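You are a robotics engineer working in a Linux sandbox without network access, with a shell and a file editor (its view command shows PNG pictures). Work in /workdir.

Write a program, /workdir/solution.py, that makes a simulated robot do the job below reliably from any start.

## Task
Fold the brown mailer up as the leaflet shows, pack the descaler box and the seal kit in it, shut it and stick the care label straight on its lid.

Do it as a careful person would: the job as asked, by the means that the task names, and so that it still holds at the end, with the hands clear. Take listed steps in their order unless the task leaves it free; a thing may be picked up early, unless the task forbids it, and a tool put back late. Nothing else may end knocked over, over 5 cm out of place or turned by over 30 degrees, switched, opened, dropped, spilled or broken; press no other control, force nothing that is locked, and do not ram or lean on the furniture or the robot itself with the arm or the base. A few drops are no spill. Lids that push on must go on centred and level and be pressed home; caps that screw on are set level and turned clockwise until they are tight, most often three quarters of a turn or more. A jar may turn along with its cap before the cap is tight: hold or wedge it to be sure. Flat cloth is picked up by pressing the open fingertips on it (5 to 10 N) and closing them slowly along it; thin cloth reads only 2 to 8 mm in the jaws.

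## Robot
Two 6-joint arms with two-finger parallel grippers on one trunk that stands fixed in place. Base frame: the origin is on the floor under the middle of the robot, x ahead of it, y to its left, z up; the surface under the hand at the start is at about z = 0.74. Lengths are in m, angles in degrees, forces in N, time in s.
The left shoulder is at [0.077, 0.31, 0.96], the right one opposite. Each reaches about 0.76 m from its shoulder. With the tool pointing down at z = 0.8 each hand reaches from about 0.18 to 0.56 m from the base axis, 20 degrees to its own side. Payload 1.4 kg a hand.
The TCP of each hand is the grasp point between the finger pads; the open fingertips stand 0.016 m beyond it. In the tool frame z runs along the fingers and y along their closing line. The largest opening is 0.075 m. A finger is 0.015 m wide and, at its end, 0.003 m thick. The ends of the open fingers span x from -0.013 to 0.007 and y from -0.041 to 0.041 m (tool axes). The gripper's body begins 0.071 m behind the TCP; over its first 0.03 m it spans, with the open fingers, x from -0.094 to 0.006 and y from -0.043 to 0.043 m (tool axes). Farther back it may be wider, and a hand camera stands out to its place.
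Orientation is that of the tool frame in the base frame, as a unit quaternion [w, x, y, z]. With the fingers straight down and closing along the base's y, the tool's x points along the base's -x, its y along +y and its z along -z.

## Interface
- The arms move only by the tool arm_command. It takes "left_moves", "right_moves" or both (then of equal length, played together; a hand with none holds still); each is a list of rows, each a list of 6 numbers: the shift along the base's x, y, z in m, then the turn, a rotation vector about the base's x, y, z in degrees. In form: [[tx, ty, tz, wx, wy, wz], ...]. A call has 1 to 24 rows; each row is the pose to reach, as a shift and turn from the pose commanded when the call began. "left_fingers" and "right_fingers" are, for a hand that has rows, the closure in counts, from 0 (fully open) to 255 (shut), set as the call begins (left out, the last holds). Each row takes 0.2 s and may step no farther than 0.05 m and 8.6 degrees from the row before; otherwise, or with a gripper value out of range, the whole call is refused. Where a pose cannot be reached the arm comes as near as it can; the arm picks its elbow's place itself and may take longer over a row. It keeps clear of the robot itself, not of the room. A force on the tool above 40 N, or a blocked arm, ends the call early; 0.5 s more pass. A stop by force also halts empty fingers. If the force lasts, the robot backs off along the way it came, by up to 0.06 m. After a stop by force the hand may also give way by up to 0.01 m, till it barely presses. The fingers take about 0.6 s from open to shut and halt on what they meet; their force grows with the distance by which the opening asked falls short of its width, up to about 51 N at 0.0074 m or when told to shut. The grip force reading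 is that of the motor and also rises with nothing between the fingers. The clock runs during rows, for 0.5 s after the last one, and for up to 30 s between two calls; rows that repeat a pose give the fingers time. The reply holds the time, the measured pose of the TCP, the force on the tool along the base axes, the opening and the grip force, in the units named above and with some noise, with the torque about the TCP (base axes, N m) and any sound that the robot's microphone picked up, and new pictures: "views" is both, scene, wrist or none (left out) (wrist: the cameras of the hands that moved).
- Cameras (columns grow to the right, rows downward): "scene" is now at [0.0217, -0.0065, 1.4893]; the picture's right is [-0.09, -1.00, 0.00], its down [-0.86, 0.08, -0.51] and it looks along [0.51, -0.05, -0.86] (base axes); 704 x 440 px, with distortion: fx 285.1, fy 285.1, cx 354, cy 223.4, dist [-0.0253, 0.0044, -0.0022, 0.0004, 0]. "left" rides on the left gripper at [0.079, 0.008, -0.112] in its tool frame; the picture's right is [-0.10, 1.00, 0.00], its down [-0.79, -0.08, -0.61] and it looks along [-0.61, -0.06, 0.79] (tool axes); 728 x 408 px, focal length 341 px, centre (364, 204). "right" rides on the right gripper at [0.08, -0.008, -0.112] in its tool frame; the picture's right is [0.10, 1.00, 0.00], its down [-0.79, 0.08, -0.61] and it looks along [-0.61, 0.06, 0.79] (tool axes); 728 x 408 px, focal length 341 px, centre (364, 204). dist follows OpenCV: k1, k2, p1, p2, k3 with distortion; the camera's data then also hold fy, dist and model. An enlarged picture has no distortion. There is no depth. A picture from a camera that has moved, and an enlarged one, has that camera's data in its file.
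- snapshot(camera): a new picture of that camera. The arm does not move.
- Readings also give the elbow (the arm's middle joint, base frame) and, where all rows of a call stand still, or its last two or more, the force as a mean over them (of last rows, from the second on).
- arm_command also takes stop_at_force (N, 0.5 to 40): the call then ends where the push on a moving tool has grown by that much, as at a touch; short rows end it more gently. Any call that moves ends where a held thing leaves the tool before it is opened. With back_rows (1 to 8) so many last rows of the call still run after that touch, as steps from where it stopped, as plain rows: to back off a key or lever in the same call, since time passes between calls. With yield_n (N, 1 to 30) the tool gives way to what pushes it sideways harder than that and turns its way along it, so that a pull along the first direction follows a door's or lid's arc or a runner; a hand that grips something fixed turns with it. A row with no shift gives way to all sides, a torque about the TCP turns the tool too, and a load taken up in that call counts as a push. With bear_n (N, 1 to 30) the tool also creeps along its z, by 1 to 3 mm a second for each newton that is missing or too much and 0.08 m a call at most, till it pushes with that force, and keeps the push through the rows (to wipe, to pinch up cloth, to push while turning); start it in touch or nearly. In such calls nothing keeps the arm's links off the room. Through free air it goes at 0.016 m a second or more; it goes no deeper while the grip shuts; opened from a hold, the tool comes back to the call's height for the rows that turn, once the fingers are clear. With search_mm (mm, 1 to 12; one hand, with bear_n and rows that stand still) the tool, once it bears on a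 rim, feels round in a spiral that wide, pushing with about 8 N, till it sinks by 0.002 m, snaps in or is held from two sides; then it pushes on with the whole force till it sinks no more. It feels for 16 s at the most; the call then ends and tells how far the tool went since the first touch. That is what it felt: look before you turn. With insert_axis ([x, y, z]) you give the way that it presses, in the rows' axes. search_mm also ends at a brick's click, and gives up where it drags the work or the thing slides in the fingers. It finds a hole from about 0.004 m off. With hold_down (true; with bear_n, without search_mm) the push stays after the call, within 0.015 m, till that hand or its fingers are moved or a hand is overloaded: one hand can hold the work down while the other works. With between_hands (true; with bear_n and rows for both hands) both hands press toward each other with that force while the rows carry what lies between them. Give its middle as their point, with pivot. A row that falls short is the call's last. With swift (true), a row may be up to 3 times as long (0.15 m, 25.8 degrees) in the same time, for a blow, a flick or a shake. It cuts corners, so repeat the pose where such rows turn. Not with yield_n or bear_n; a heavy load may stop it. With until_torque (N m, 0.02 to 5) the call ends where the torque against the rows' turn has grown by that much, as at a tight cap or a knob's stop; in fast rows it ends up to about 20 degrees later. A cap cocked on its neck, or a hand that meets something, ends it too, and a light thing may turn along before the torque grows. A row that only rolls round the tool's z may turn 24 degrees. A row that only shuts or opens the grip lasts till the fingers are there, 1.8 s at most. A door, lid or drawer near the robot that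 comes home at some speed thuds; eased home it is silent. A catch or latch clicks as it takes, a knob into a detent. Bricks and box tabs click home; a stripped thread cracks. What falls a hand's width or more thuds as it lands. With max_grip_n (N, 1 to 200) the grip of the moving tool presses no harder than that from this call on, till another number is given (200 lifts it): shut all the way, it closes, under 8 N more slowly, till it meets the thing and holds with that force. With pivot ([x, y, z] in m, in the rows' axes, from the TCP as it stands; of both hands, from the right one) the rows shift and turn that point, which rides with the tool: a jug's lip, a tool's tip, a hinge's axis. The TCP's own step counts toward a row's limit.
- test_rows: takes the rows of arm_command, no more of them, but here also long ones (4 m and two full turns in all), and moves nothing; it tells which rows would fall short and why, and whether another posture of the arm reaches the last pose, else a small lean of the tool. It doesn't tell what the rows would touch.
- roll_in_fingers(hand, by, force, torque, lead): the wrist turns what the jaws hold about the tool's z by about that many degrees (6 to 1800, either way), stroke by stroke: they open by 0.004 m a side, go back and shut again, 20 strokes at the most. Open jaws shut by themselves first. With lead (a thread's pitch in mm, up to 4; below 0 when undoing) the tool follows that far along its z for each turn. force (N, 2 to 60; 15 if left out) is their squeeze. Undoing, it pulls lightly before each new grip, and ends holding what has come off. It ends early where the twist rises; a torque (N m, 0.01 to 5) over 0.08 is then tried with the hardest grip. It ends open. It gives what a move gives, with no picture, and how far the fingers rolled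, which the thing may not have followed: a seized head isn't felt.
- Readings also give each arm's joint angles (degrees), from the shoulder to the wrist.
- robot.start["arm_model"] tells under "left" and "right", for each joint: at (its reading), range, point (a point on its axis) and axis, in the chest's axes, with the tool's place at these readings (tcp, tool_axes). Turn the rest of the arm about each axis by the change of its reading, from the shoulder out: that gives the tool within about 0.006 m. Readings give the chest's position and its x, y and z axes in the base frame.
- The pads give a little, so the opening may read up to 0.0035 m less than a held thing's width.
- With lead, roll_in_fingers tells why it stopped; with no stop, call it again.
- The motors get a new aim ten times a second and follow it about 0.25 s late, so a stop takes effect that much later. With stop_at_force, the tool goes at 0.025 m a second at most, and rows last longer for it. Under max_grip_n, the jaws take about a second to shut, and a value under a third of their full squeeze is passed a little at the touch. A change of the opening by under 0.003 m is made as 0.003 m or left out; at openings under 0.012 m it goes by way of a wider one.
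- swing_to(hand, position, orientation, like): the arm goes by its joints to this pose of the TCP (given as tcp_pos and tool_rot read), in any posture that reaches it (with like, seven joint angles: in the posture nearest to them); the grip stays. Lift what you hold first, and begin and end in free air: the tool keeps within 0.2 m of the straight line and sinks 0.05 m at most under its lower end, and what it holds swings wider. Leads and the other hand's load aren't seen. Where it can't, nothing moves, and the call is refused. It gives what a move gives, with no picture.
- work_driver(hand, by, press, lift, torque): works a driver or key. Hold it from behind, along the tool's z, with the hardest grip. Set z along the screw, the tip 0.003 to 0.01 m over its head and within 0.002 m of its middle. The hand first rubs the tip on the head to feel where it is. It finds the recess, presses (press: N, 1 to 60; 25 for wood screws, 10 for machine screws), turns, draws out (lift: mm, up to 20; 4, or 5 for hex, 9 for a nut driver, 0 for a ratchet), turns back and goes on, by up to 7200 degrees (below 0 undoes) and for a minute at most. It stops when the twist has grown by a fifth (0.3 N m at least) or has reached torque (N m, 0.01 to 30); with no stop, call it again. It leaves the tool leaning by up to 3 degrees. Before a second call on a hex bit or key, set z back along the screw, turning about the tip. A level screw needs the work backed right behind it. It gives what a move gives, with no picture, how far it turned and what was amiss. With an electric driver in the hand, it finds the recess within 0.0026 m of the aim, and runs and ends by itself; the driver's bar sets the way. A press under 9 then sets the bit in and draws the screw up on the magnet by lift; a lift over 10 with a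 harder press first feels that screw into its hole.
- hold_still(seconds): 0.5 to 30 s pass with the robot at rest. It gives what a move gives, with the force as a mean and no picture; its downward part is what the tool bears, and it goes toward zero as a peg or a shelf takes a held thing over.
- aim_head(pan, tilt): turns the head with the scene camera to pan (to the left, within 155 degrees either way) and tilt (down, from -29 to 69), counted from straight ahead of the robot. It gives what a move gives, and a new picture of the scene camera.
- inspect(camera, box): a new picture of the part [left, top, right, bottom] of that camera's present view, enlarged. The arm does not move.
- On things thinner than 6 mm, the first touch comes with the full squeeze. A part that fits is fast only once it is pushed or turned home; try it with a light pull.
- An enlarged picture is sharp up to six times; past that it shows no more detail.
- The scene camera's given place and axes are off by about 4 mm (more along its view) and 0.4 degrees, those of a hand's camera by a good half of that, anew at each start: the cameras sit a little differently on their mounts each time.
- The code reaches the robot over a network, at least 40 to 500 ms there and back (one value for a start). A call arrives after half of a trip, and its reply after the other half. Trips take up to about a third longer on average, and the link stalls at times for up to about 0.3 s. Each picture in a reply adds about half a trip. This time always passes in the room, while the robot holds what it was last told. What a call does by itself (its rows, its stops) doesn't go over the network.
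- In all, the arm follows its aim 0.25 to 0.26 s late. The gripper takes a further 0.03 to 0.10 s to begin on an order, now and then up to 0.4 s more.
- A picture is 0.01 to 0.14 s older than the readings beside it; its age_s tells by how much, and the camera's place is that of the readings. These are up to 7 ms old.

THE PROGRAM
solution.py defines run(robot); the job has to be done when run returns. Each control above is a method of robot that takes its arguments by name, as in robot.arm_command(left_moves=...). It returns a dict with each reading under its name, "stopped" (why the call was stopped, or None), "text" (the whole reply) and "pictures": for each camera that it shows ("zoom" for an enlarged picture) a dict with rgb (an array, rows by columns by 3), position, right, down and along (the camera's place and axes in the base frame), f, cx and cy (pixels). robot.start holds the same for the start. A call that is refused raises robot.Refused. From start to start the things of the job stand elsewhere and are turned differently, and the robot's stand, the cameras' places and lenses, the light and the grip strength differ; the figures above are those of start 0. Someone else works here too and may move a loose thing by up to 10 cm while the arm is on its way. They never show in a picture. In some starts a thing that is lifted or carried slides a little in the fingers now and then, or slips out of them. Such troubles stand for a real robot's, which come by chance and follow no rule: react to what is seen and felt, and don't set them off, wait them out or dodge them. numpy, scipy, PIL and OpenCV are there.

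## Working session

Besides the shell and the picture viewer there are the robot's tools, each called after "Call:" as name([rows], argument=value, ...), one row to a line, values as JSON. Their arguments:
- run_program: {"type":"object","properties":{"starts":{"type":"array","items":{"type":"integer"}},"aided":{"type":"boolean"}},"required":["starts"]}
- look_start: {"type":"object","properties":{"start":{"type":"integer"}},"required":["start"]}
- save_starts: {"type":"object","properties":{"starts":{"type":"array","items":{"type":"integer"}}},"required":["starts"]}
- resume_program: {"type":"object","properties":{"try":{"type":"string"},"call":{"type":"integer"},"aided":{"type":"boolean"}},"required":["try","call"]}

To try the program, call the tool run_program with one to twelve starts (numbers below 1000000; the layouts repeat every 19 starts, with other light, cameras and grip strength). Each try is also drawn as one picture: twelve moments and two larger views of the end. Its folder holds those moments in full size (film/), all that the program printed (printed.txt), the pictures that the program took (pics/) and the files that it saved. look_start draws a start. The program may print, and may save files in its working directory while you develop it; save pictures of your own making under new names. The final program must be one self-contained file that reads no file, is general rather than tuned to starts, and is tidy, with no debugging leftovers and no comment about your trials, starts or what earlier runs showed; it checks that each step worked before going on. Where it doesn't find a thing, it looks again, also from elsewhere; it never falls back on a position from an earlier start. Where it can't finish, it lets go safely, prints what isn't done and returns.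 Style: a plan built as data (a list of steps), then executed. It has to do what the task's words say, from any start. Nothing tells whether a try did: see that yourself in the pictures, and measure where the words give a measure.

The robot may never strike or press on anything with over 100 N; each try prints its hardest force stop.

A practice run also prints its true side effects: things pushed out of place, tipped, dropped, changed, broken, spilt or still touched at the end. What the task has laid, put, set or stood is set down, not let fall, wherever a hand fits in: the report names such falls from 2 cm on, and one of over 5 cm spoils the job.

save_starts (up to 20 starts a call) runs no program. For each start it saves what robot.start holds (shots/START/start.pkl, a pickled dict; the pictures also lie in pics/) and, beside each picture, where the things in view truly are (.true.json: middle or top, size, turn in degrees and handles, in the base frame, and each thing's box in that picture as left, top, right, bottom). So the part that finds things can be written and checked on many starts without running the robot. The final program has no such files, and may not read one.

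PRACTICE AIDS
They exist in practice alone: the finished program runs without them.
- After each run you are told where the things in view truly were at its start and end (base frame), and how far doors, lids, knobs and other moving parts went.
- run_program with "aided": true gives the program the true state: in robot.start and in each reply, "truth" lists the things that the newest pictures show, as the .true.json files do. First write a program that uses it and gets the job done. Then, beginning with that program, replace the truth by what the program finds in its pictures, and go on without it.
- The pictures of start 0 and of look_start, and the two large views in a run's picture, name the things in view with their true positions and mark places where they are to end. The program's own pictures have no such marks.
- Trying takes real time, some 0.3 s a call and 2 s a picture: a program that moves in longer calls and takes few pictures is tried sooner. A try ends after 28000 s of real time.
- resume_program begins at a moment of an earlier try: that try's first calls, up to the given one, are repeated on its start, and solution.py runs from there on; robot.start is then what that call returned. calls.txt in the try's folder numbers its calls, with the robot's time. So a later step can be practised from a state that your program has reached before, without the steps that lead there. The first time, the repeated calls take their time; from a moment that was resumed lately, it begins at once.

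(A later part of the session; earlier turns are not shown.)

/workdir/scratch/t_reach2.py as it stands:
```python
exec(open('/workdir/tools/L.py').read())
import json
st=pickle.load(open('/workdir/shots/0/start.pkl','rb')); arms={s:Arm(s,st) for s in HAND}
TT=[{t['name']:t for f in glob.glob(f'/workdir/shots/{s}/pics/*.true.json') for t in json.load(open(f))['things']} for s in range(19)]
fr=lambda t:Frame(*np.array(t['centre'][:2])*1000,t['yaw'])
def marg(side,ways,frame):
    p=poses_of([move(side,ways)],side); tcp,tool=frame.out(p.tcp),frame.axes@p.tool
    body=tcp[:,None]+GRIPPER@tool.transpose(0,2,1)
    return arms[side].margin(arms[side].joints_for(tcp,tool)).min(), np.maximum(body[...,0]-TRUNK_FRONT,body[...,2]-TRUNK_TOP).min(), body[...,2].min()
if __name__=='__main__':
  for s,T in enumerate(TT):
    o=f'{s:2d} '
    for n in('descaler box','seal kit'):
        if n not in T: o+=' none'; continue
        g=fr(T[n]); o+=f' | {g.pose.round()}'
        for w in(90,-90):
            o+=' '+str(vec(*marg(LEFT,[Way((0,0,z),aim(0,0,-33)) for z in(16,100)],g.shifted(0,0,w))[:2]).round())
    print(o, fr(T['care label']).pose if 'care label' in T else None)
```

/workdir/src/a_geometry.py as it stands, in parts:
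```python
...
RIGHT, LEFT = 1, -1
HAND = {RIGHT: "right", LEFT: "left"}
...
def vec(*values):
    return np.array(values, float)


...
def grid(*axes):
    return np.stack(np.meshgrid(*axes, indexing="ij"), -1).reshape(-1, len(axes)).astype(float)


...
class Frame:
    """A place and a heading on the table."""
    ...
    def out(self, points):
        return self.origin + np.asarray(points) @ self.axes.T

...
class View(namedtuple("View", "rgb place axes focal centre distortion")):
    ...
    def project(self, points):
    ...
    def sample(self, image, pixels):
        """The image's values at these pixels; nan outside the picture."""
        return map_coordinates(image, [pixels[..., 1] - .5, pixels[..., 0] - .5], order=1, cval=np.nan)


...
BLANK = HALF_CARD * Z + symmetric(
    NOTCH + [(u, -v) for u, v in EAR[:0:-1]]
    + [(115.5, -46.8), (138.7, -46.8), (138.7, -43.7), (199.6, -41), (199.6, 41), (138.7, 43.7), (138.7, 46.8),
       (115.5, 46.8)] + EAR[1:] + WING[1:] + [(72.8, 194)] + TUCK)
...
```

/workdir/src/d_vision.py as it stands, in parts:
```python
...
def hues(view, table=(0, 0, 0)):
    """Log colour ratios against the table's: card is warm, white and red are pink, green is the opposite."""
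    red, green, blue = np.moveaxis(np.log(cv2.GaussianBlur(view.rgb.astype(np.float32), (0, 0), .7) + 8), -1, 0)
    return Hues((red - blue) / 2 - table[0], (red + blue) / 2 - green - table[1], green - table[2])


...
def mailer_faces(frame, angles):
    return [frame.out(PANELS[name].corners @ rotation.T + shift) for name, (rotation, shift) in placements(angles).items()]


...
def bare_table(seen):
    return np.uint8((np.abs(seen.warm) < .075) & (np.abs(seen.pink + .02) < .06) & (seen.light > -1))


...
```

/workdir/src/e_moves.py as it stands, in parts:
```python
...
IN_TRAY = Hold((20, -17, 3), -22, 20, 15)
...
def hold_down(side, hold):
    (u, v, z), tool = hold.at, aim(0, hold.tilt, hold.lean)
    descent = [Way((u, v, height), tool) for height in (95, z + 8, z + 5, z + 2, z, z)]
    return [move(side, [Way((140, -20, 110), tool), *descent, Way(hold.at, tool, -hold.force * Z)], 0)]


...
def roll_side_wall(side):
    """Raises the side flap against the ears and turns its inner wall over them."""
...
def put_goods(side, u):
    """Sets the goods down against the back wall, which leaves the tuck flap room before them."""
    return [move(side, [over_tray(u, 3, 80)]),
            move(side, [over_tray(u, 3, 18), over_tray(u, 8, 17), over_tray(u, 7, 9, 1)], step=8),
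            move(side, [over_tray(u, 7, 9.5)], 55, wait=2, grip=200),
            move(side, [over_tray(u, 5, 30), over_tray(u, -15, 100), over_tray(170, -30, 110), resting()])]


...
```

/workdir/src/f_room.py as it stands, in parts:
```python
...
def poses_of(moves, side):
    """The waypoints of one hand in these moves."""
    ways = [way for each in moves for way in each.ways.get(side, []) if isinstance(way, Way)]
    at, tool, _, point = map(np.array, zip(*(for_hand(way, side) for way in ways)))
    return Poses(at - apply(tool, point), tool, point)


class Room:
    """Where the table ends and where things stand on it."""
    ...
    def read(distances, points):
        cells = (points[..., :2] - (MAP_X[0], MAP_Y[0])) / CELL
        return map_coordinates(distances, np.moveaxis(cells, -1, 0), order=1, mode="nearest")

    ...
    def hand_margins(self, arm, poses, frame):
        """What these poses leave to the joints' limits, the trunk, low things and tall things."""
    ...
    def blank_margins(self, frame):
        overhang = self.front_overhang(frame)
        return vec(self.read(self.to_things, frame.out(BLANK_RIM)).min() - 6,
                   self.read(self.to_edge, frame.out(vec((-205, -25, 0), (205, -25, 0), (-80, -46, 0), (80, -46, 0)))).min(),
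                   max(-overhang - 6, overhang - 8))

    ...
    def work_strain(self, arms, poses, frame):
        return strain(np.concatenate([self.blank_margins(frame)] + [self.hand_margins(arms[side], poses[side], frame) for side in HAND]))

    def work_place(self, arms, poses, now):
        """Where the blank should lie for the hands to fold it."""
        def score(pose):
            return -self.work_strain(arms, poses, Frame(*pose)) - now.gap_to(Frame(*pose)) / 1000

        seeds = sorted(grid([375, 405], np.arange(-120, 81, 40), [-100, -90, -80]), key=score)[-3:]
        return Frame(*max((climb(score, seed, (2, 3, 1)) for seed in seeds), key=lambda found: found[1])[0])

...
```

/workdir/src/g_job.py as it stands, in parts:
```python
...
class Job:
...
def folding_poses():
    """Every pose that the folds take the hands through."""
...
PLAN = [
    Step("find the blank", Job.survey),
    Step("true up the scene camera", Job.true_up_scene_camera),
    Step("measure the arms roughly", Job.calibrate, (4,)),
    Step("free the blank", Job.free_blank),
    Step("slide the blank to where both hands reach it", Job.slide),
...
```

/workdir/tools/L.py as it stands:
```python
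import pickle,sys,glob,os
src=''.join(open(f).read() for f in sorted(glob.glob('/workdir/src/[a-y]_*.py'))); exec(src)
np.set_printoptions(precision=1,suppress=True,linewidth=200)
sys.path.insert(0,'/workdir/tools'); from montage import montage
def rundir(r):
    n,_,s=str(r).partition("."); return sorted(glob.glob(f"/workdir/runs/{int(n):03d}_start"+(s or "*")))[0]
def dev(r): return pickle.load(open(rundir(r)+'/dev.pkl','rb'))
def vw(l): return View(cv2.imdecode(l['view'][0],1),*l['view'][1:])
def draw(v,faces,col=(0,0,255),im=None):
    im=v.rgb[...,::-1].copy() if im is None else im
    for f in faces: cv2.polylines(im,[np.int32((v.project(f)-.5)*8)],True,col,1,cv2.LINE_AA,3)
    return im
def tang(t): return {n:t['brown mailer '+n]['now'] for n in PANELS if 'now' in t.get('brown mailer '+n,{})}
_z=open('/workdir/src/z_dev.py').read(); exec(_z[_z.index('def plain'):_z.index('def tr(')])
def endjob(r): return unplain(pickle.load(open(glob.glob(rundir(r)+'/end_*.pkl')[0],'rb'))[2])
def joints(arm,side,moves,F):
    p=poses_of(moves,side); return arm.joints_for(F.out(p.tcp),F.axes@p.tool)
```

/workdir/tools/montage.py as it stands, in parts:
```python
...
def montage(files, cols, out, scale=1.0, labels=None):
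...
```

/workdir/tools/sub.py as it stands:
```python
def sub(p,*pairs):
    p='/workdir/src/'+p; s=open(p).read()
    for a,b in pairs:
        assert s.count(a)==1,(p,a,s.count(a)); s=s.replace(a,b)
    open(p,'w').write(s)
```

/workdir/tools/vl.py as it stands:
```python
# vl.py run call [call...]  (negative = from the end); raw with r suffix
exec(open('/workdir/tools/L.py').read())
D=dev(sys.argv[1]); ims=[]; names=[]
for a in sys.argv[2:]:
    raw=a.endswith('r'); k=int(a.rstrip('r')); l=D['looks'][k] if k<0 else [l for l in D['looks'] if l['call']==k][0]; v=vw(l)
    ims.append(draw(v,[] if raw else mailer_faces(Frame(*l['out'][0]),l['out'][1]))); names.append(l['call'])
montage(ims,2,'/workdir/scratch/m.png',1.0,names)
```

View /workdir/scratch/m.png

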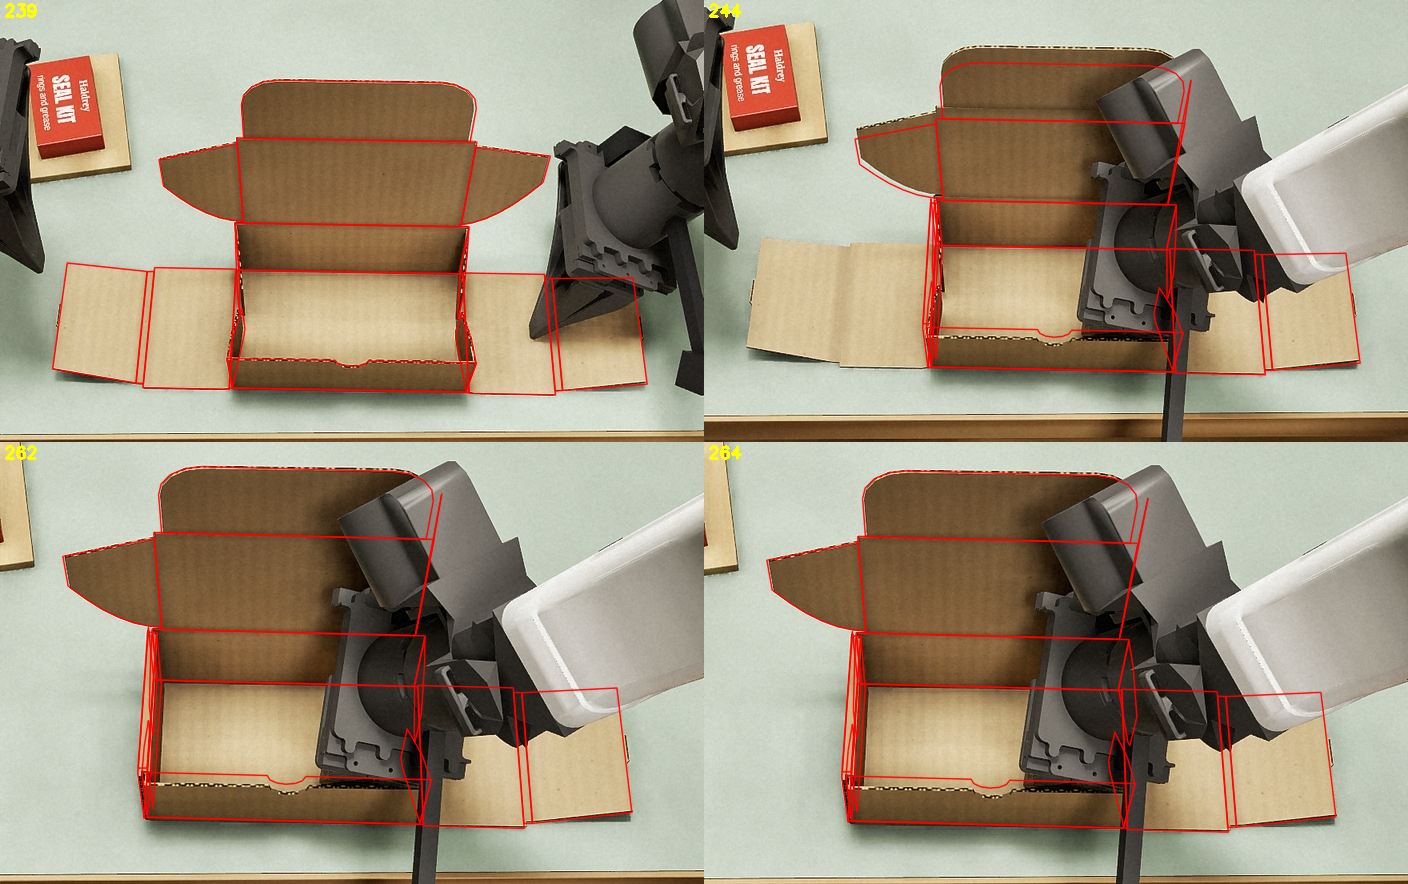

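```bash
cd /workdir; grep -A14 '^\[24\]' runs/090_start13/printed.txt | cut -c1-150; python3 tools/lg.py 90.13 355 415 | cut -c1-150
```

```text
[24] turn the left lid wing forward  #427 [357.3 -81.6 -92.9] e[-2.7 -1.6  0.1] s0.60 
  #436 [356.9 -88.9 -88.1] e[-3.1 -1.9 -0.1] s0.57 lid=-1/-0 llw=49/50

[25] fold in the left lid wing  #442 [ 373.  -112.3  -98.8] e[-2.  -1.3  0.2] s0.54 lid=-1/-0 llw=58/58
  #443 [ 372.9 -112.3  -98.8] e[-2.1 -0.3  0.2] s0.55 lid=-1/-0 rlw=-16/-9 llw=58/58
  #449 [ 362.9 -153.1 -100.6] e[-3.1 -0.1 -0.6] s0.49 lid=1/2 llw=59/58
  #450 [ 362.9 -153.1 -100.8] e[-3.1 -0.1 -0.8] s0.47 lid=1/2 llw=60/58
  #456 [ 356.3 -196.4 -108.3] e[-2.7  0.6 -0.3] s0.34 lid=-1/-0 llw=59/58
  #457 [ 356.3 -196.3 -108.3] e[-2.7  0.7 -0.3] s0.34 lid=-1/-0 rlw=1/-9 llw=58/58
MOVED
  #438 brown mailer [ 16. -24.   0.] near 94 in fold in the left lid wing
  #438 descaler box [  9. -24.   0.] near 63 in fold in the left lid wing
  #438 seal kit [ 21. -25.   0.] near 113 in fold in the left lid wing
  #445 brown mailer [  0. -40.   0.] near 71 in fold in the left lid wing
  #445 descaler box [ -5. -39.   0.] near 54 in fold in the left lid wing
#355 l[-81 -1 19]e[-3 3 1]w5 lbe=89 lwt=72 liw=109 @[364. -81. 0.] -92.0 t0
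#356 l[-81 -1 19]e[-3 3 1]w6 
#358 lwt=89 liw=92
#360 lfe=89
#361 l[-79 -3 12]e[-1 2 -2]w26 
#362 l[-190 -20 115]e[0 0 0]w26 
#365 @[363. -81. 0.] -93.0 t0
#367 l[-19 -17 1]e[ 1 0 -2]w0 fw=88 @[362. -81. 0.] -93.0 t0
#369 r[214 -15 80]e[1 0 0]w0 
#370 r[215 -15 13]e[1 0 1]w0 
#371 r[200 -15 3]e[ 2 0 -1]w0 
#372 r[169 -15 60]e[-1 0 0]w0 row=19 rwt=12 riw=24
#373 r[ 70 -4 104]e[ 0 0 -1]w0 row=86 rwt=10 riw=21 @[363. -81. 0.] -93.0 t0
#374 r[ 94 -3 103]e[1 1 0]w48 row=88 riw=19
#375 r[65 -2 40]e[1 2 1]w48 row=90 rwt=92 riw=30
#376 r[67 0 30]e[0 4 3]w32 rfe=93 rbe=94 rwt=103 riw=38
#377 r[71 0 18]e[0 4 3]w22 riw=57
#378 r[79 1 18]e[1 5 0]w5 rfe=90 rbe=90 rwt=69 riw=111 @[363. -81. 0.] -92.0 t0
#379 r[79 1 18]e[1 5 0]w6 
#381 rwt=91 riw=90
#383 @[362. -82. 0.] -93.0 t0
#384 r[81 -4 10]e[ 3 0 -4]w26 
#385 r[189 -20 115]e[-1 0 0]w26 
#388 @[362. -81. 0.] -93.0 t0
#390 l[-546 -122 190]e[0 0 0]w0 
#392 l[-271 102 107]e[-36 -7 7]w0 
#393 
#394 l[-236 111 44]e[-1 2 -1]w66 
#396 l[-244 115 43]e[-1 0 -2]w66 
#397 l[-244 115 15]e[-1 0 -1]w66 
#398 l[-245 115 14]e[-2 -1 -2]w48 
#399 l[-245 114 97]e[-2 -2 -3]w48 
#400 l[ 25 -25 98]e[-3 0 -2]w48 
#401 l[26 3 76]e[-2 0 -4]w48 
#402 l[27 4 6]e[-1 -3 -3]w48 @[362. -82. 0.] -93.0 t0
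#403 l[28 6 9]e[ 0 -1 0]w55 @[361. -83. 0.] -92.0 t0
#404 l[-190 -19 116]e[0 1 1]w55 
#408 l[-552 -108 191]e[-1 2 1]w55 
#410 l[-318 47 103]e[-26 -7 3]w55 
#411 
#412 l[-292 54 46]e[0 0 1]w66 
#414 l[-299 59 45]e[ 0 -2 0]w66 
#415 l[-300 61 16]e[0 1 0]w66 
```

```bash
cd /workdir; sed -n '/^\[22\]/,/^MOVED/p' runs/090_start16/printed.txt | cut -c1-150;  python3 tools/lg.py 90.16 316 326 | cut -c1-150
```

```text
[22] pack the descaler box  #292 [407.7 -62.5 -91.4] e[ 3.7  5.5 -1.4] s0.95 
descaler box -33 0.99 5.9 [  6.1   2.  266.5]
  #307 [406.4 -64.8 -90.3] e[ 2.4  4.2 -0.3] s0.74 
descaler box in tray at [25.6  5.2  0. ]

[23] pack the seal kit  #309 [406.5 -64.7 -90.5] e[ 2.5  4.3 -0.5] s0.77 
seal kit -33 0.98 6.5 [ 6.1  2.9 86.4]
  #324 [408.5 -61.2 -90.9] e[4.5 3.8 0.1] s0.71 
seal kit in tray at [-27.6   3.5   0. ]

[24] turn the left lid wing forward  #328 [408.7 -59.4 -91.3] e[ 4.7  5.6 -0.3] s0.70 
  #337 [409.5 -59.2 -91.6] e[ 5.5  5.8 -0.6] s0.68 lid=1/0 rlw=-14/-8 llw=57/55

[25] fold in the left lid wing  #343 [407.1 -59.8 -91.1] e[ 2.1  5.2 -0.1] s0.64 lid=-2/-2 rlw=-15/-8 llw=100/98

[26] turn the right lid wing forward  #347 [408.3 -60.5 -90.2] e[3.3 4.5 0.8] s0.68 
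  #356 [408.1 -61.1 -90.6] e[3.1 3.9 0.4] s0.66 lid=-1/-0 rlw=56/54

[27] fold in the right lid wing  #362 [407.5 -61.2 -91. ] e[ 2.5  4.8 -0. ] s0.62 lid=-3/-2 rlw=100/98

[28] crease the tuck flap  #372 [410.2 -61.1 -91.3] e[ 4.2  4.9 -0.3] s0.62 lid=-2/-1 tf=38/44

[29] shut the lid  #382 [410.7 -61.9 -91.4] e[ 4.7  4.1 -0.4] s0.92 lid=90/77 tf=83/100

[30] stick the label on the lid  #384 [410.9 -62.  -91.5] e[ 4.9  4.  -0.5] s0.96 lid=90/77 tf=83/100
label [ 505.8 -446.7  -81. ] LabelGrip(swing=0, slope=35) [419.9 -46.  -79.5]
  #398 [416.4 -44.8 -80.6] e[ 4.4  5.2 -0.6] s0.95 lid=88/77 tf=83/100
near label [-1.7 -3.   0.6] (np.float64(79.75705677776928), 1.0)
left 0.37037037037037035

[31] press the label on  #422 [418.  -44.4 -80.8] e[4.  5.6 0.2] s-0.31 lid=90/79 tf=84/99 rlw=98/111
  #424 [418.  -44.4 -80.8] e[4.  5.6 0.2] s-0.30 lid=90/79 tf=84/99 rlw=98/111
  #426 [418.1 -44.4 -80.8] e[4.1 5.6 0.2] s-0.32 lid=90/79 tf=84/99 rlw=98/111
  #428 [418.  -44.4 -80.8] e[4.  5.6 0.2] s-0.31 lid=90/79 tf=84/99 rlw=98/111
MOVED
#316 l[-369 16 15]e[ 1 -1 -1]w66 @[404. -69. 0.] -90.0 t0
#317 l[-368 15 14]e[ 1 -2 -2]w47 
#318 l[-368 16 99]e[ 1 -1 -1]w47 
#319 l[-27 -26 99]e[ 1 -1 -1]w47 
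#320 l[-29 3 78]e[-1 0 -2]w47 
#321 l[-29 5 6]e[-1 -2 -3]w47 
#322 l[-29 6 7]e[-1 -1 -2]w55 @[404. -65. 0.] -91.0 t0
#323 l[-190 -20 115]e[0 0 0]w55 
```

```bash
cd /workdir; python3 tools/lg.py 90.13 416 457 | cut -c1-150; echo; python3 tools/lg.py 90.16 362 382 | cut -c1-150; python3 tools/vl.py 90.13 427r 436r 442r 449r
```

```text
#416 l[-300 60 15]e[-1 0 -1]w47 @[361. -83. 0.] -92.0 t0
#417 l[-301 59 100]e[-2 -1 0]w47 
#418 l[-30 -26 99]e[-2 -1 -1]w47 
#419 l[-27 3 80]e[1 0 0]w47 
#420 l[-30 5 6]e[-2 -1 -3]w47 
#421 l[-28 6 8]e[ 0 -1 -1]w55 @[360. -80. 0.] -93.0 t0
#422 l[-190 -20 115]e[0 0 0]w55 
#426 r[ 79 -12 61]e[1 0 1]w0 rwt=96 riw=84
#428 l[-140 50 161]e[ 0 -1 1]w36 
#429 l[-111 47 113]e[ 0 -2 -1]w36 
#430 l[-111 48 112]e[-1 0 -2]w1 fw=89 llw=-5 @[359. -80. 0.] -92.0 t0
#431 l[-64 10 114]e[-7 -5 -1]w1 lid=-4 llw=95 @[359. -86. 0.] -88.0 t0
#432 llw=110
#433 l[-94 13 112]e[ 1 -2 -1]w1 llw=50 @[360. -87. 0.] -88.0 t0
#434 l[-94 14 112]e[ 1 -1 -1]w24 
#435 l[-191 -22 114]e[-1 -2 -1]w24 lid=-0
#437 l[-160 41 105]e[0 1 0]w0 
#438 l[-38 47 100]e[-1 1 1]w0 llw=58 @[ 376. -111. 0.] -99.0 t0
#439 
#440 l[-99 0 101]e[1 0 1]w0 
#441 l[-190 -19 116]e[0 1 1]w0 @[ 375. -111. 0.] -99.0 t0
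#444 l[-160 40 106]e[0 0 1]w0 @[ 375. -112. 0.] -99.0 t0
#445 l[-39 47 100]e[-1 1 1]w0 llw=88 @[ 375. -152. 0.] -107.0 t0
#446 
#447 l[-100 -1 102]e[ 0 -1 2]w0 llw=58 @[ 366. -153. 0.] -100.0 t0
#448 l[-190 -19 115]e[0 1 0]w0 
#451 l[-159 40 105]e[1 0 0]w0 
#452 l[-40 47 101]e[-3 0 2]w0 llw=78 @[ 359. -196. 0.] -108.0 t0
#453 
#454 l[-102 -1 99]e[-2 -1 -1]w0 llw=58 @[ 359. -197. 0.] -108.0 t0
#455 l[-190 -19 116]e[0 1 1]w0 

#363 r[ 19 47 224]e[-1 1 1]w45 @[405. -66. 0.] -91.0 t0
#364 r[ 20 44 181]e[ 0 -2 -1]w45 
#365 r[ 21 45 181]e[ 1 -1 0]w1 lid=2
#366 r[ 21 38 155]e[1 0 1]w1 lid=-9 tf=87 @[406. -66. 0.] -91.0 t0
#367 
#368 r[ 23 33 172]e[ 3 1 -1]w1 lid=-3 tf=45
#369 r[ 21 33 172]e[ 1 0 -1]w30 lid=-1
#370 r[188 -19 116]e[-2 1 1]w30 
#371 
#373 r[ 63 26 217]e[ 43 -20 -6]w42 
#374 r[ 20 46 224]e[0 0 0]w42 
#375 r[ 20 16 136]e[0 2 5]w42 lid=12 tf=104
#376 r[ 19 -8 107]e[-1 2 8]w42 lid=31 tf=114
#377 r[ 20 -21 80]e[0 1 5]w42 lid=59
#378 r[ 19 -26 75]e[0 0 0]w42 lid=75 tf=101
#379 r[ 19 -27 74]e[ 0 1 11]w42 lid=77
#380 r[ 20 -24 111]e[0 0 1]w42 
#381 r[190 -19 115]e[0 1 0]w42 
```

View /workdir/scratch/m.png

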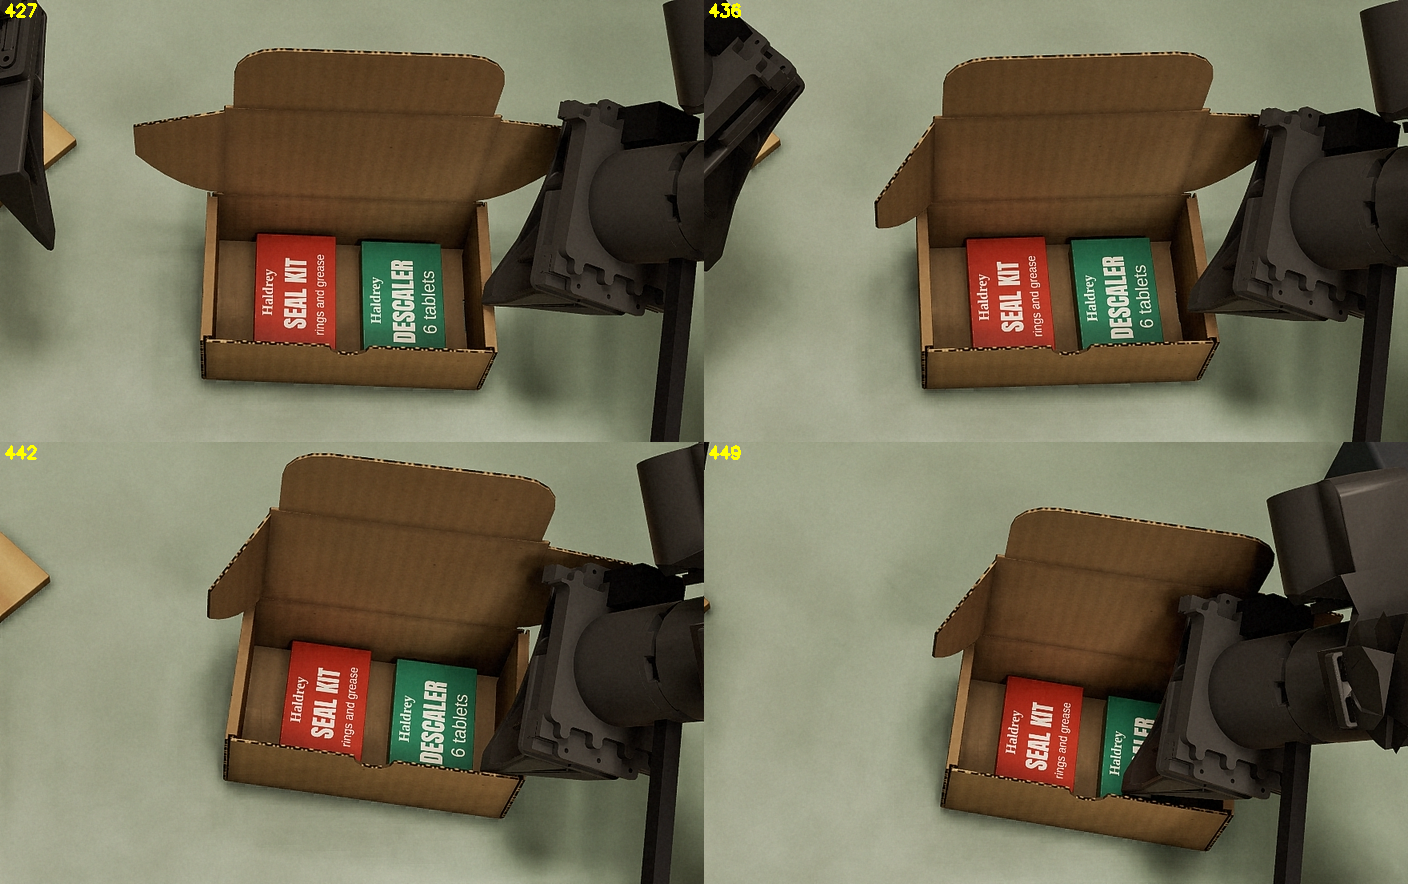

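```bash
cd /workdir; grep -v '^=' runs/090_start11/printed.txt | cut -c1-170 | head -40; cat scratch/t_tight.py; ls runs/090_start11 runs/090_start11/film
```

```text
[0] find the blank  #5 [ 277.   110.2 -106.1] e[-2.   4.2 -0.1] s0.94 

[1] true up the scene camera  #10 [ 277.5  104.2 -106. ] e[-1.5 -1.8  0. ] s0.92 

[2] measure the arms roughly cal 11.8>0.1 cal 2.3>0.3 cal 0.9>0.3 cal 2.1>1.1  #22 [ 277.4  104.2 -106. ] e[-1.6 -1.8 -0. ] s0.92 
 cal 3.5>0.1 cal 6.3>0.5 cal 0.9>0.0 cal 3.1>0.3  #36 [ 277.5  104.2 -106. ] e[-1.5 -1.8  0. ] s0.93 

[3] free the blankboard [381.  284.4 -87.1] 34.32276066521486
  #51 [ 277.5  104.2 -106. ] e[-1.5 -1.8  0. ] s0.92 
board [381.2 311.3 -75.2] 25.78332194692573

[4] slide the blank to where both hands reach it  goal [367.  24. -80.] [-31.2 122.8  83.5] [ 10.9  -3.3 -20.5 -38.7] [53.2  9.7 25.5 -1.9] 29.50 now 84.83
  #59 [ 311.6   85.1 -100.1] e[-1.4 -1.9 -0.1] s0.98 
  #60 [ 311.5   85.1 -100.1] e[-1.5 -1.9 -0.1] s0.97 
  #69 [339.2  71.2 -95. ] e[-1.8 -1.8 -0. ] s0.97 
  #70 [339.3  71.1 -95. ] e[-1.7 -1.9 -0. ] s0.98 
  #79 [348.8  44.5 -87.3] e[-2.2 -2.5 -0.3] s0.98 
  #80 [348.9  44.5 -87.3] e[-2.1 -2.5 -0.3] s0.96 
  #89 [356.1  24.1 -81.1] e[-1.9 -2.9 -0.1] s0.97 
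  #98 [356.4  23.8 -81. ] e[-2.6 -2.2  0. ] s0.98 
  #102 [356.5  23.8 -81. ] e[-2.5 -2.2  0. ] s0.97 
  goal [397. -16. -86.] [-40.7 161.8 106.9] [ 16.   16.1 -15.2 -35.8] [ 69.2  42.5  -1.4 -17. ] 32.78 now 34.22

[5] measure the arms cal 1.8>1.0 cal 1.6>0.7 cal 0.7>0.5 cal 2.6>2.2 cal 1.2>0.6 cal 2.7>1.7 cal 1.2>0.4 cal 1.1>0.6  #123 [356.6  23.9 -81. ] e[-2.4 -2.1 -0. ] s0.97 
 cal 0.2>0.4 cal 0.7>0.4 cal 0.9>0.9 cal 1.3>1.0 cal 3.3>1.7 cal 2.6>1.6 cal 1.5>1.1 cal 1.0>0.8MOVED
  #44 descaler box [-10.  17.   0.] near 73 in free the blank
  #44 seal kit [-13.  33.   0.] near 80 in free the blank
  #44 care set board [-11.  26.   0.] near 67 in free the blank
  #57 descaler box [ 10. -13.   0.] near 172 in slide the blank to where both hands reach it
  #58 care set board [ 8. -8.  0.] near 173 in slide the blank to where both hands reach it
  #66 descaler box [  6. -10.   0.] near 200 in slide the blank to where both hands reach it
  #76 descaler box [-3. -8. -1.] near 205 in slide the blank to where both hands reach it
  #99 care set board [  2. -15.  -1.] near 195 in slide the blank to where both hands reach it

 TROUBLE in [5] measure the arms: the left hand cannot reach that far calls 141 real 193 sim 335.4 clicks 0 box [359.  26. -81.] seal [-327.  108.   17.] y21 t0 desc [-30
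exec(open('/workdir/tools/L.py').read())
j=endjob(sys.argv[1]); R=j.room; arms=j.rig.arms; F=Frame(*map(float,sys.argv[2:5])) if len(sys.argv)>2 else R.work_place(arms,folding_poses(),j.frame); print(F.pose,R.blank_margins(F))
items=[(s.arguments[1].__name__,s.arguments[0],s.arguments[1](s.arguments[0])) for s in PLAN if s.action is Job.fold]+[('roll',s,roll_side_wall(s)) for s in HAND]+[('put',-1,put_goods(-1,-28))]+[('hold%d'%h.at[0],s,hold_down(s,h)) for s in HAND for h in(ON_FLOOR,BEFORE_LID,ON_OUTER_WALL,IN_TRAY,ON_WALL_TOP)]
for n,s,m in items:
    p=poses_of(m,s); M=np.array([R.hand_margins(arms[s],Poses(*(x[i:i+1] for x in p)),F) for i in range(len(p.tcp))])
    if M.min()<14: print(n,HAND[s][0],*[f'{k}:{M[:,c].min():.0f}@{M[:,c].argmin()}/{len(M)}' for c,k in enumerate(('joint','trunk','low','tall')) if M[:,c].min()<14])
runs/090_start11:
calls.txt
dev.pkl
end_141.pkl
film
film.png
pics
printed.txt
s00_5.pkl
s01_10.pkl
s02_36.pkl
s03_51.pkl
s04_102.pkl
solution.py

runs/090_start11/film:
00_0s.png
01_14s.png
02_38s.png
03_57s.png
04_78s.png
05_106s.png
06_131s.png
07_163s.png
08_195s.png
09_228s.png
10_292s.png
11_336s.png
```

View /workdir/runs/090_start11/film.png

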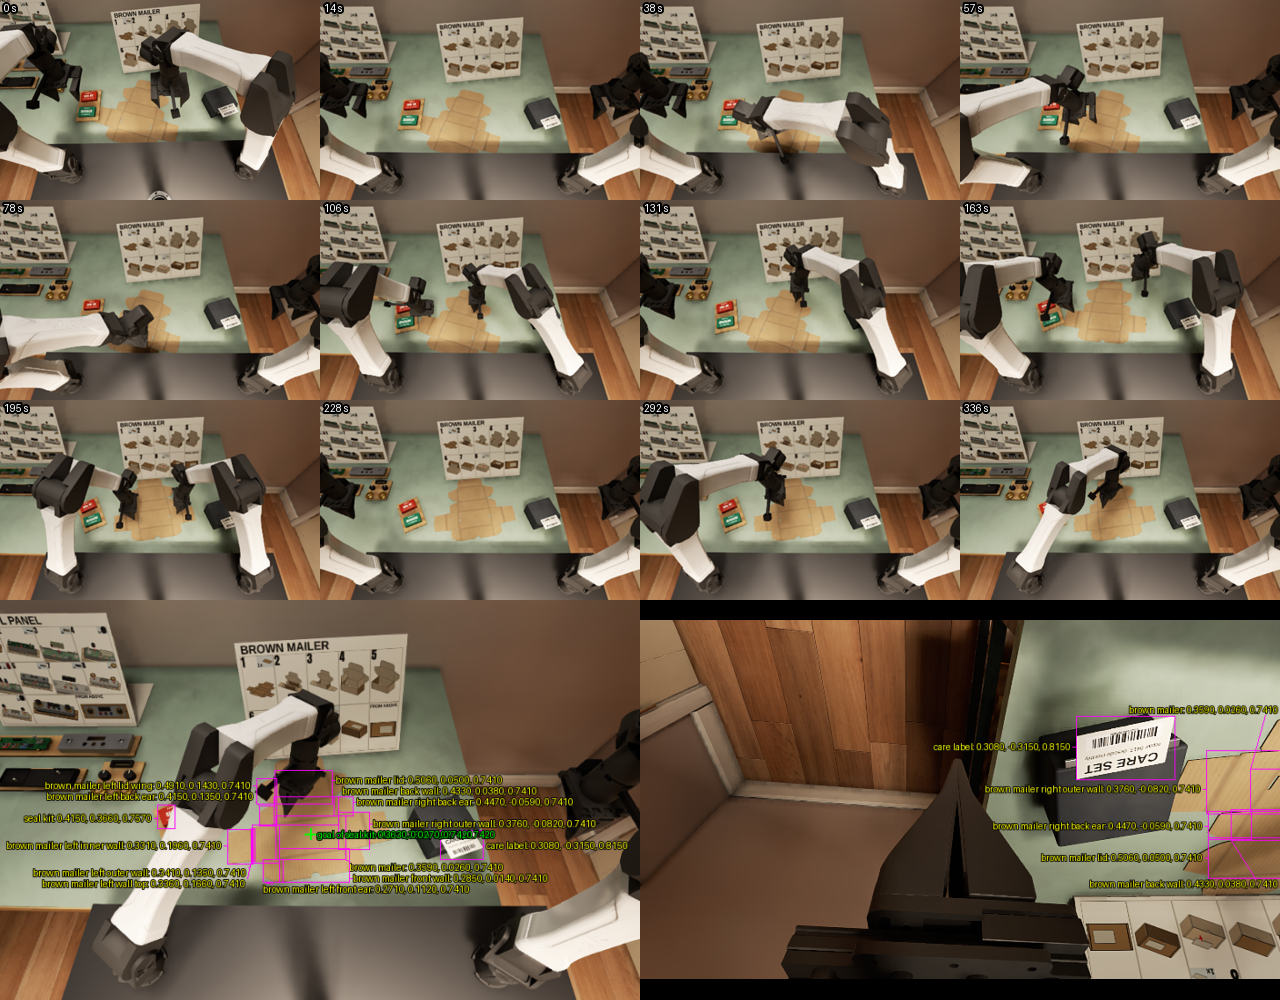

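```bash
cd /workdir; cat > scratch/t_map.py <<'E'
exec(open('/workdir/tools/L.py').read())
ims=[]
for a in sys.argv[1:]:
    r,_,k=a.partition(':'); D=dev(r); j=endjob(r); m=D['rooms'][int(k or -1)]; v=vw(m)
    F=Frame(*m['frame']); R=Room(v,m['table'],mailer_faces(F,{}),[Frame(*g) for g in m['goods']],m['label'] is not None and Frame(*m['label']))
    xs,ys=np.arange(800,150,-1.5),np.arange(520,-520,-1.5); P=grid(xs,ys,[0]); px=v.project(P)
    im=np.dstack([np.nan_to_num(v.sample(np.float32(v.rgb[...,c]),px)).reshape(len(xs),len(ys)) for c in (2,1,0)]).astype(np.uint8).copy()
    for d,c in ((R.to_things,(0,255,255)),(R.to_tall_things,(0,0,255)),(R.to_edge,(255,0,0))):
        z=R.read(d,P).reshape(im.shape[:2]); im[np.abs(z)<1]=c
    G=R.work_place(j.rig.arms,folding_poses(),F); pix=lambda p:np.int32(np.c_[(520-p[:,1])/1.5,(800-p[:,0])/1.5])
    cv2.polylines(im,[pix(G.out(BLANK))],True,(255,0,255),1); print(a,F.pose,G.pose,R.blank_margins(G),*[R.hand_margins(j.rig.arms[s],folding_poses()[s],G) for s in HAND]); ims.append(im)
montage(ims,2,'/workdir/scratch/m.png',1.0,sys.argv[1:])
E
python3 scratch/t_map.py 90.11:0 90.11:-1 88.10 88.0
```

```text
90.11:0 [ 276.7  110.2 -106.1] [367.  18. -84.] [-29.2 128.9  83. ] [ 23.6  -2.6 -17.  -37.7] [62.  15.  22.9 -1.8]
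90.11:-1 [356.3  23.7 -81. ] [397. -16. -86.] [-40.7 161.8 106.9] [ 16.8  15.8 -15.2 -35.8] [ 70.7  41.4  -1.4 -17. ]
88.10 [354.7 -65.9 -77.5] [367. -64. -80.] [ -1.1 122.9  83.5] [  3.5  -3.3  11.4 -19.8] [12.2  7.3 10.2 77. ]
88.0 [359.1 -55.9 -86.3] [365. -55. -90.] [  1.4 135.   71.2] [21.1 -0.7 22.  -3.4] [58.8 20.   4.4 69.6]
```

View /workdir/scratch/m.png

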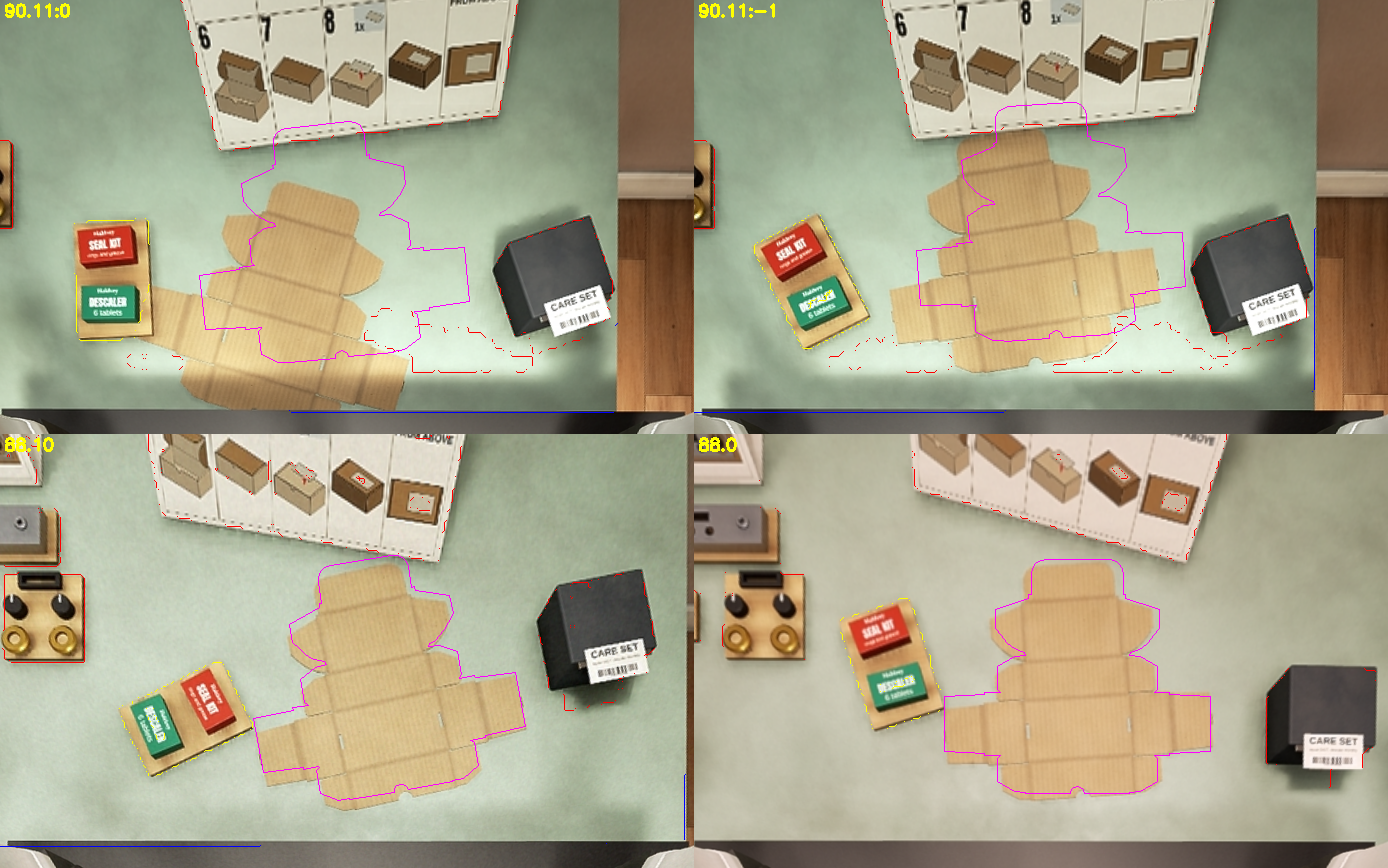

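```bash
cd /workdir; cat scratch/t_plan.py | head -20; cat > scratch/t_px.py <<'E'
exec(open('/workdir/tools/L.py').read())
D=dev('90.11'); m=D['rooms'][0]; v=vw(m); h=hues(v,m['table']); print(m['table'])
for p in [(260,-100),(270,-60),(290,-100),(330,-100),(400,-150),(500,-250),(620,0),(640,100),(660,-100)]:
    px=v.project(vec((*p,0),)); c,r=px[0].astype(int); print(p,v.rgb[r-1:r+2,c-1:c+2].mean((0,1)).round(),[round(float(x[r,c]),3) for x in h])
E
python3 scratch/t_px.py; sed -n '/^PANELS/,/^def placements/p' src/a_geometry.py; grep -n "BLANK" src/a_geometry.py
```

```text
exec(open('/workdir/scratch/t_reach2.py').read().split("if __name__")[0])
import time
l=dev(68)['rooms'][-1]; v=vw(l); R=Room(v,l['table'],mailer_faces(Frame(*l['frame']),{}),[],None); R.to_things[:]=500; R.to_tall_things[:]=500
for s,T in enumerate(TT):
    t0=time.time(); L=fr(T['care label']); now=Frame(385,-60,-92); g,p=R.label_grip_and_place(arms,L,now); M=g.lay(LABEL_ON_LID)+press_label(LEFT,LABEL_ON_LID)
    print(s,L.pose,tuple(g),p.pose,R.hand_margins(arms[1],poses_of(g.approach(75*Z)+g.peel(75*Z),1),L)[:2],*[R.hand_margins(arms[k],poses_of(M,k),p)[:2] for k in HAND],*[R.hand_margins(arms[k],poses_of(carrying(now,p),k),now)[:2] for k in HAND],round(time.time()-t0,1))
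[ 0.  -0.1  5.3]
(260, -100) [229. 247. 229.] [-0.025, 0.048, 0.269]
(270, -60) [237. 226. 181.] [0.109, 0.035, 0.174]
(290, -100) [226. 243. 224.] [-0.02, 0.047, 0.253]
(330, -100) [218. 235. 213.] [-0.015, 0.038, 0.218]
(400, -150) [203. 220. 195.] [-0.006, 0.024, 0.16]
(500, -250) [175. 193. 164.] [0.003, 0.001, 0.029]
(620, 0) [218. 217. 198.] [0.021, 0.083, 0.142]
(640, 100) [221. 219. 200.] [0.021, 0.084, 0.153]
(660, -100) [218. 217. 198.] [0.02, 0.082, 0.145]
PANELS = make_panels()
BLANK = HALF_CARD * Z + symmetric(
    NOTCH + [(u, -v) for u, v in EAR[:0:-1]]
    + [(115.5, -46.8), (138.7, -46.8), (138.7, -43.7), (199.6, -41), (199.6, 41), (138.7, 43.7), (138.7, 46.8),
       (115.5, 46.8)] + EAR[1:] + WING[1:] + [(72.8, 194)] + TUCK)
BLANK_MIDDLE = vec(0, 45, 0)


def placements(angles):
199:BLANK = HALF_CARD * Z + symmetric(
203:BLANK_MIDDLE = vec(0, 45, 0)
```

```bash
cd /workdir; python3 - <<'E'
exec(open('tools/sub.py').read())
sub('d_vision.py',('''    return np.uint8((np.abs(seen.warm) < .075) & (np.abs(seen.pink + .02) < .06) & (seen.light > -1))''','''    pink = seen.pink - .1 * np.maximum(seen.light, 0)  # Bright patches come out paler.
    return np.uint8((np.abs(seen.warm) < .075) & (np.abs(pink + .02) < .06) & (seen.light > -1))'''))
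E
cat > scratch/t_two.py <<'E'
exec(open('/workdir/tools/L.py').read())
def poses_for(steps, extra=[]):
    moves=list(extra)
    for s in steps:
        if s.action is Job.fold: side,script,hold,_=s.arguments; moves+=script(side)+hold_down(-side,hold)
        if s.action is Job.roll: side,=s.arguments; moves+=roll_side_wall(side)+hold_down(-side,IN_TRAY)
        if s.action is Job.pack: moves+=put_goods(LEFT,s.arguments[1])
    return {side:poses_of(moves,side) for side in HAND}
FULL=BLANK_RIM.copy()
for a in sys.argv[1:]:
    r,_,k=a.partition(':'); D=dev(r); j=endjob(r); m=D['rooms'][int(k or -1)]; v=vw(m); arms=j.rig.arms
    F=Frame(*m['frame']); R=Room(v,m['table'],mailer_faces(F,{}),[Frame(*g) for g in m['goods']],m['label'] is not None and Frame(*m['label']))
    print(a)
    for name,steps,rim in (('all',PLAN,FULL),('A',PLAN[7:14],FULL),('B',PLAN[14:22],FULL[FULL[:,1]<50]),('C',PLAN[22:30],FULL[(np.abs(FULL[:,1])<50)&(np.abs(FULL[:,0])<100)|(FULL[:,1]<-90)])):
        BLANK_RIM=rim; P=poses_for(steps); G=R.work_place(arms,P,F); print('  ',name,G.pose,R.blank_margins(G).round(),*[R.hand_margins(arms[s],P[s],G).round() for s in HAND],round(R.work_strain(arms,P,G),2))
E
python3 scratch/t_two.py 90.11:0 90.11:1 88.10 88.0 90.13 90.12 88.4 88.6
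```

```text
90.11:0
   all [363.  24. -85.] [-26. 126.  78.] [ 26.  -6.  11. -14.] [60. 12. 20.  9.] 15.32
   A [ 335.   25. -100.] [ 3. 95. 38.] [88. 13. 21. 12.] [ 84.  10.  53. 105.] 1.46
   B [385.  68. -80.] [ 18. 141. 105.] [15.  7. 11.  2.] [56. 28.  8. 34.] 2.12
   C [367.  56. -96.] [138. 133.  73.] [27. 36. 41. 17.] [34. 26. 41. 92.] 0.23
90.11:1
   all [357.  64. -86.] [-27. 122.  67.] [ 13. -12.  16.   3.] [50.  8.  5. 32.] 13.74
   A [ 335.   21. -100.] [ 3. 91. 34.] [90. 13. 22. 14.] [ 86.  10.  49. 104.] 1.42
   B [387.  62. -80.] [ 16. 143. 103.] [13.  6. 11.  3.] [58. 30.  6. 32.] 2.21
   C [369.  50. -96.] [137. 131.  71.] [29. 36. 41. 17.] [38. 28. 41. 91.] 0.21
88.10
   all [367. -64. -80.] [ -1. 123.  83.] [  4.  -3.  11. -20.] [12.  7. 10. 77.] 10.79
   A [359. -68. -83.] [  4. 120.  72.] [11. 60. 23. 13.] [ 70.   4.  11. 160.] 1.99
   B [395. -80. -90.] [ 15. 165. 101.] [ 38.  19.   9. -27.] [41. 52.  6. 29.] 8.76
   C [ 377.   19. -102.] [ 40. 126.  75.] [42. 39. 59. 25.] [34. 32. 40. 52.] 0.1
88.0
   all [365. -55. -90.] [  1. 135.  71.] [21. -1. 22. -3.] [59. 20.  4. 70.] 4.66
   A [ 355.  -83. -101.] [ 25. 107.  54.] [42. 33. 32. 19.] [ 83.  30.  18. 166.] 0.31
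   B [371. -37. -80.] [ -0. 127.  87.] [ 2.  0. 31.  9.] [21. 11.  4. 82.] 3.99
   C [381.   9. -96.] [ 85. 143.  83.] [35. 40. 67. 32.] [62. 38. 41. 43.] 0.06
90.13
   all [369. -84. -88.] [22. 92. 33.] [ 9.  6. 30.  9.] [54. 18.  3. 76.] 2.03
   A [363. -81. -91.] [19. 88. 24.] [19. 73. 36. 27.] [ 99.  24.  18. 127.] 0.43
   B [371. -86. -88.] [22. 94. 35.] [21.  8. 30.  7.] [54. 20.  3. 85.] 1.74
   C [379. -52. -98.] [130.  94.  35.] [37. 39. 67. 37.] [39. 37. 41. 49.] 0.07
90.12
   all [403. -26. -90.] [30. 33. 21.] [22. 18. 71. 49.] [24. 58.  4. 89.] 0.93
   A [397. -28. -92.] [37. 24. 28.] [28. 92. 93. 85.] [ 86.  66.  28. 157.] 0.15
   B [403. -80. -89.] [92. 30. 20.] [40. 18. 40. 24.] [ 21.  56.  11. 121.] 0.59
   C [397. -31. -90.] [237.  27.  27.] [36. 62. 71. 49.] [ 49.  60.  42. 129.] 0.09
88.4
   all [401. -68. -92.] [32. 70. 10.] [16. 30. 25. 11.] [ 16.  61.  11. 100.] 1.15
   A [359. -59. -94.] [30. 28. 24.] [32. 59. 44. 26.] [104.  29.  26. 168.] 0.24
   B [399. -62. -90.] [24. 71.  9.] [32. 27. 30.  9.] [ 30.  57.   9. 100.] 1.09
   C [363. -62. -95.] [158.  30.  21.] [45. 35. 67. 49.] [ 60.  27.  41. 114.] 0.16
88.6
   all [401. -18. -90.] [33. 75. 11.] [11. 30. 34. 20.] [ 31.  54.  11. 107.] 0.89
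   A [359. -21. -92.] [44. 30. 22.] [49. 62. 41. 33.] [ 95.  26.  32. 183.] 0.17
   B [407. -16. -90.] [30. 81. 17.] [36. 36. 32. 22.] [ 24.  60.  11. 110.] 0.53
   C [363. -17. -95.] [154.  30.  21.] [48. 35. 85. 78.] [ 66.  25.  41. 118.] 0.17
```

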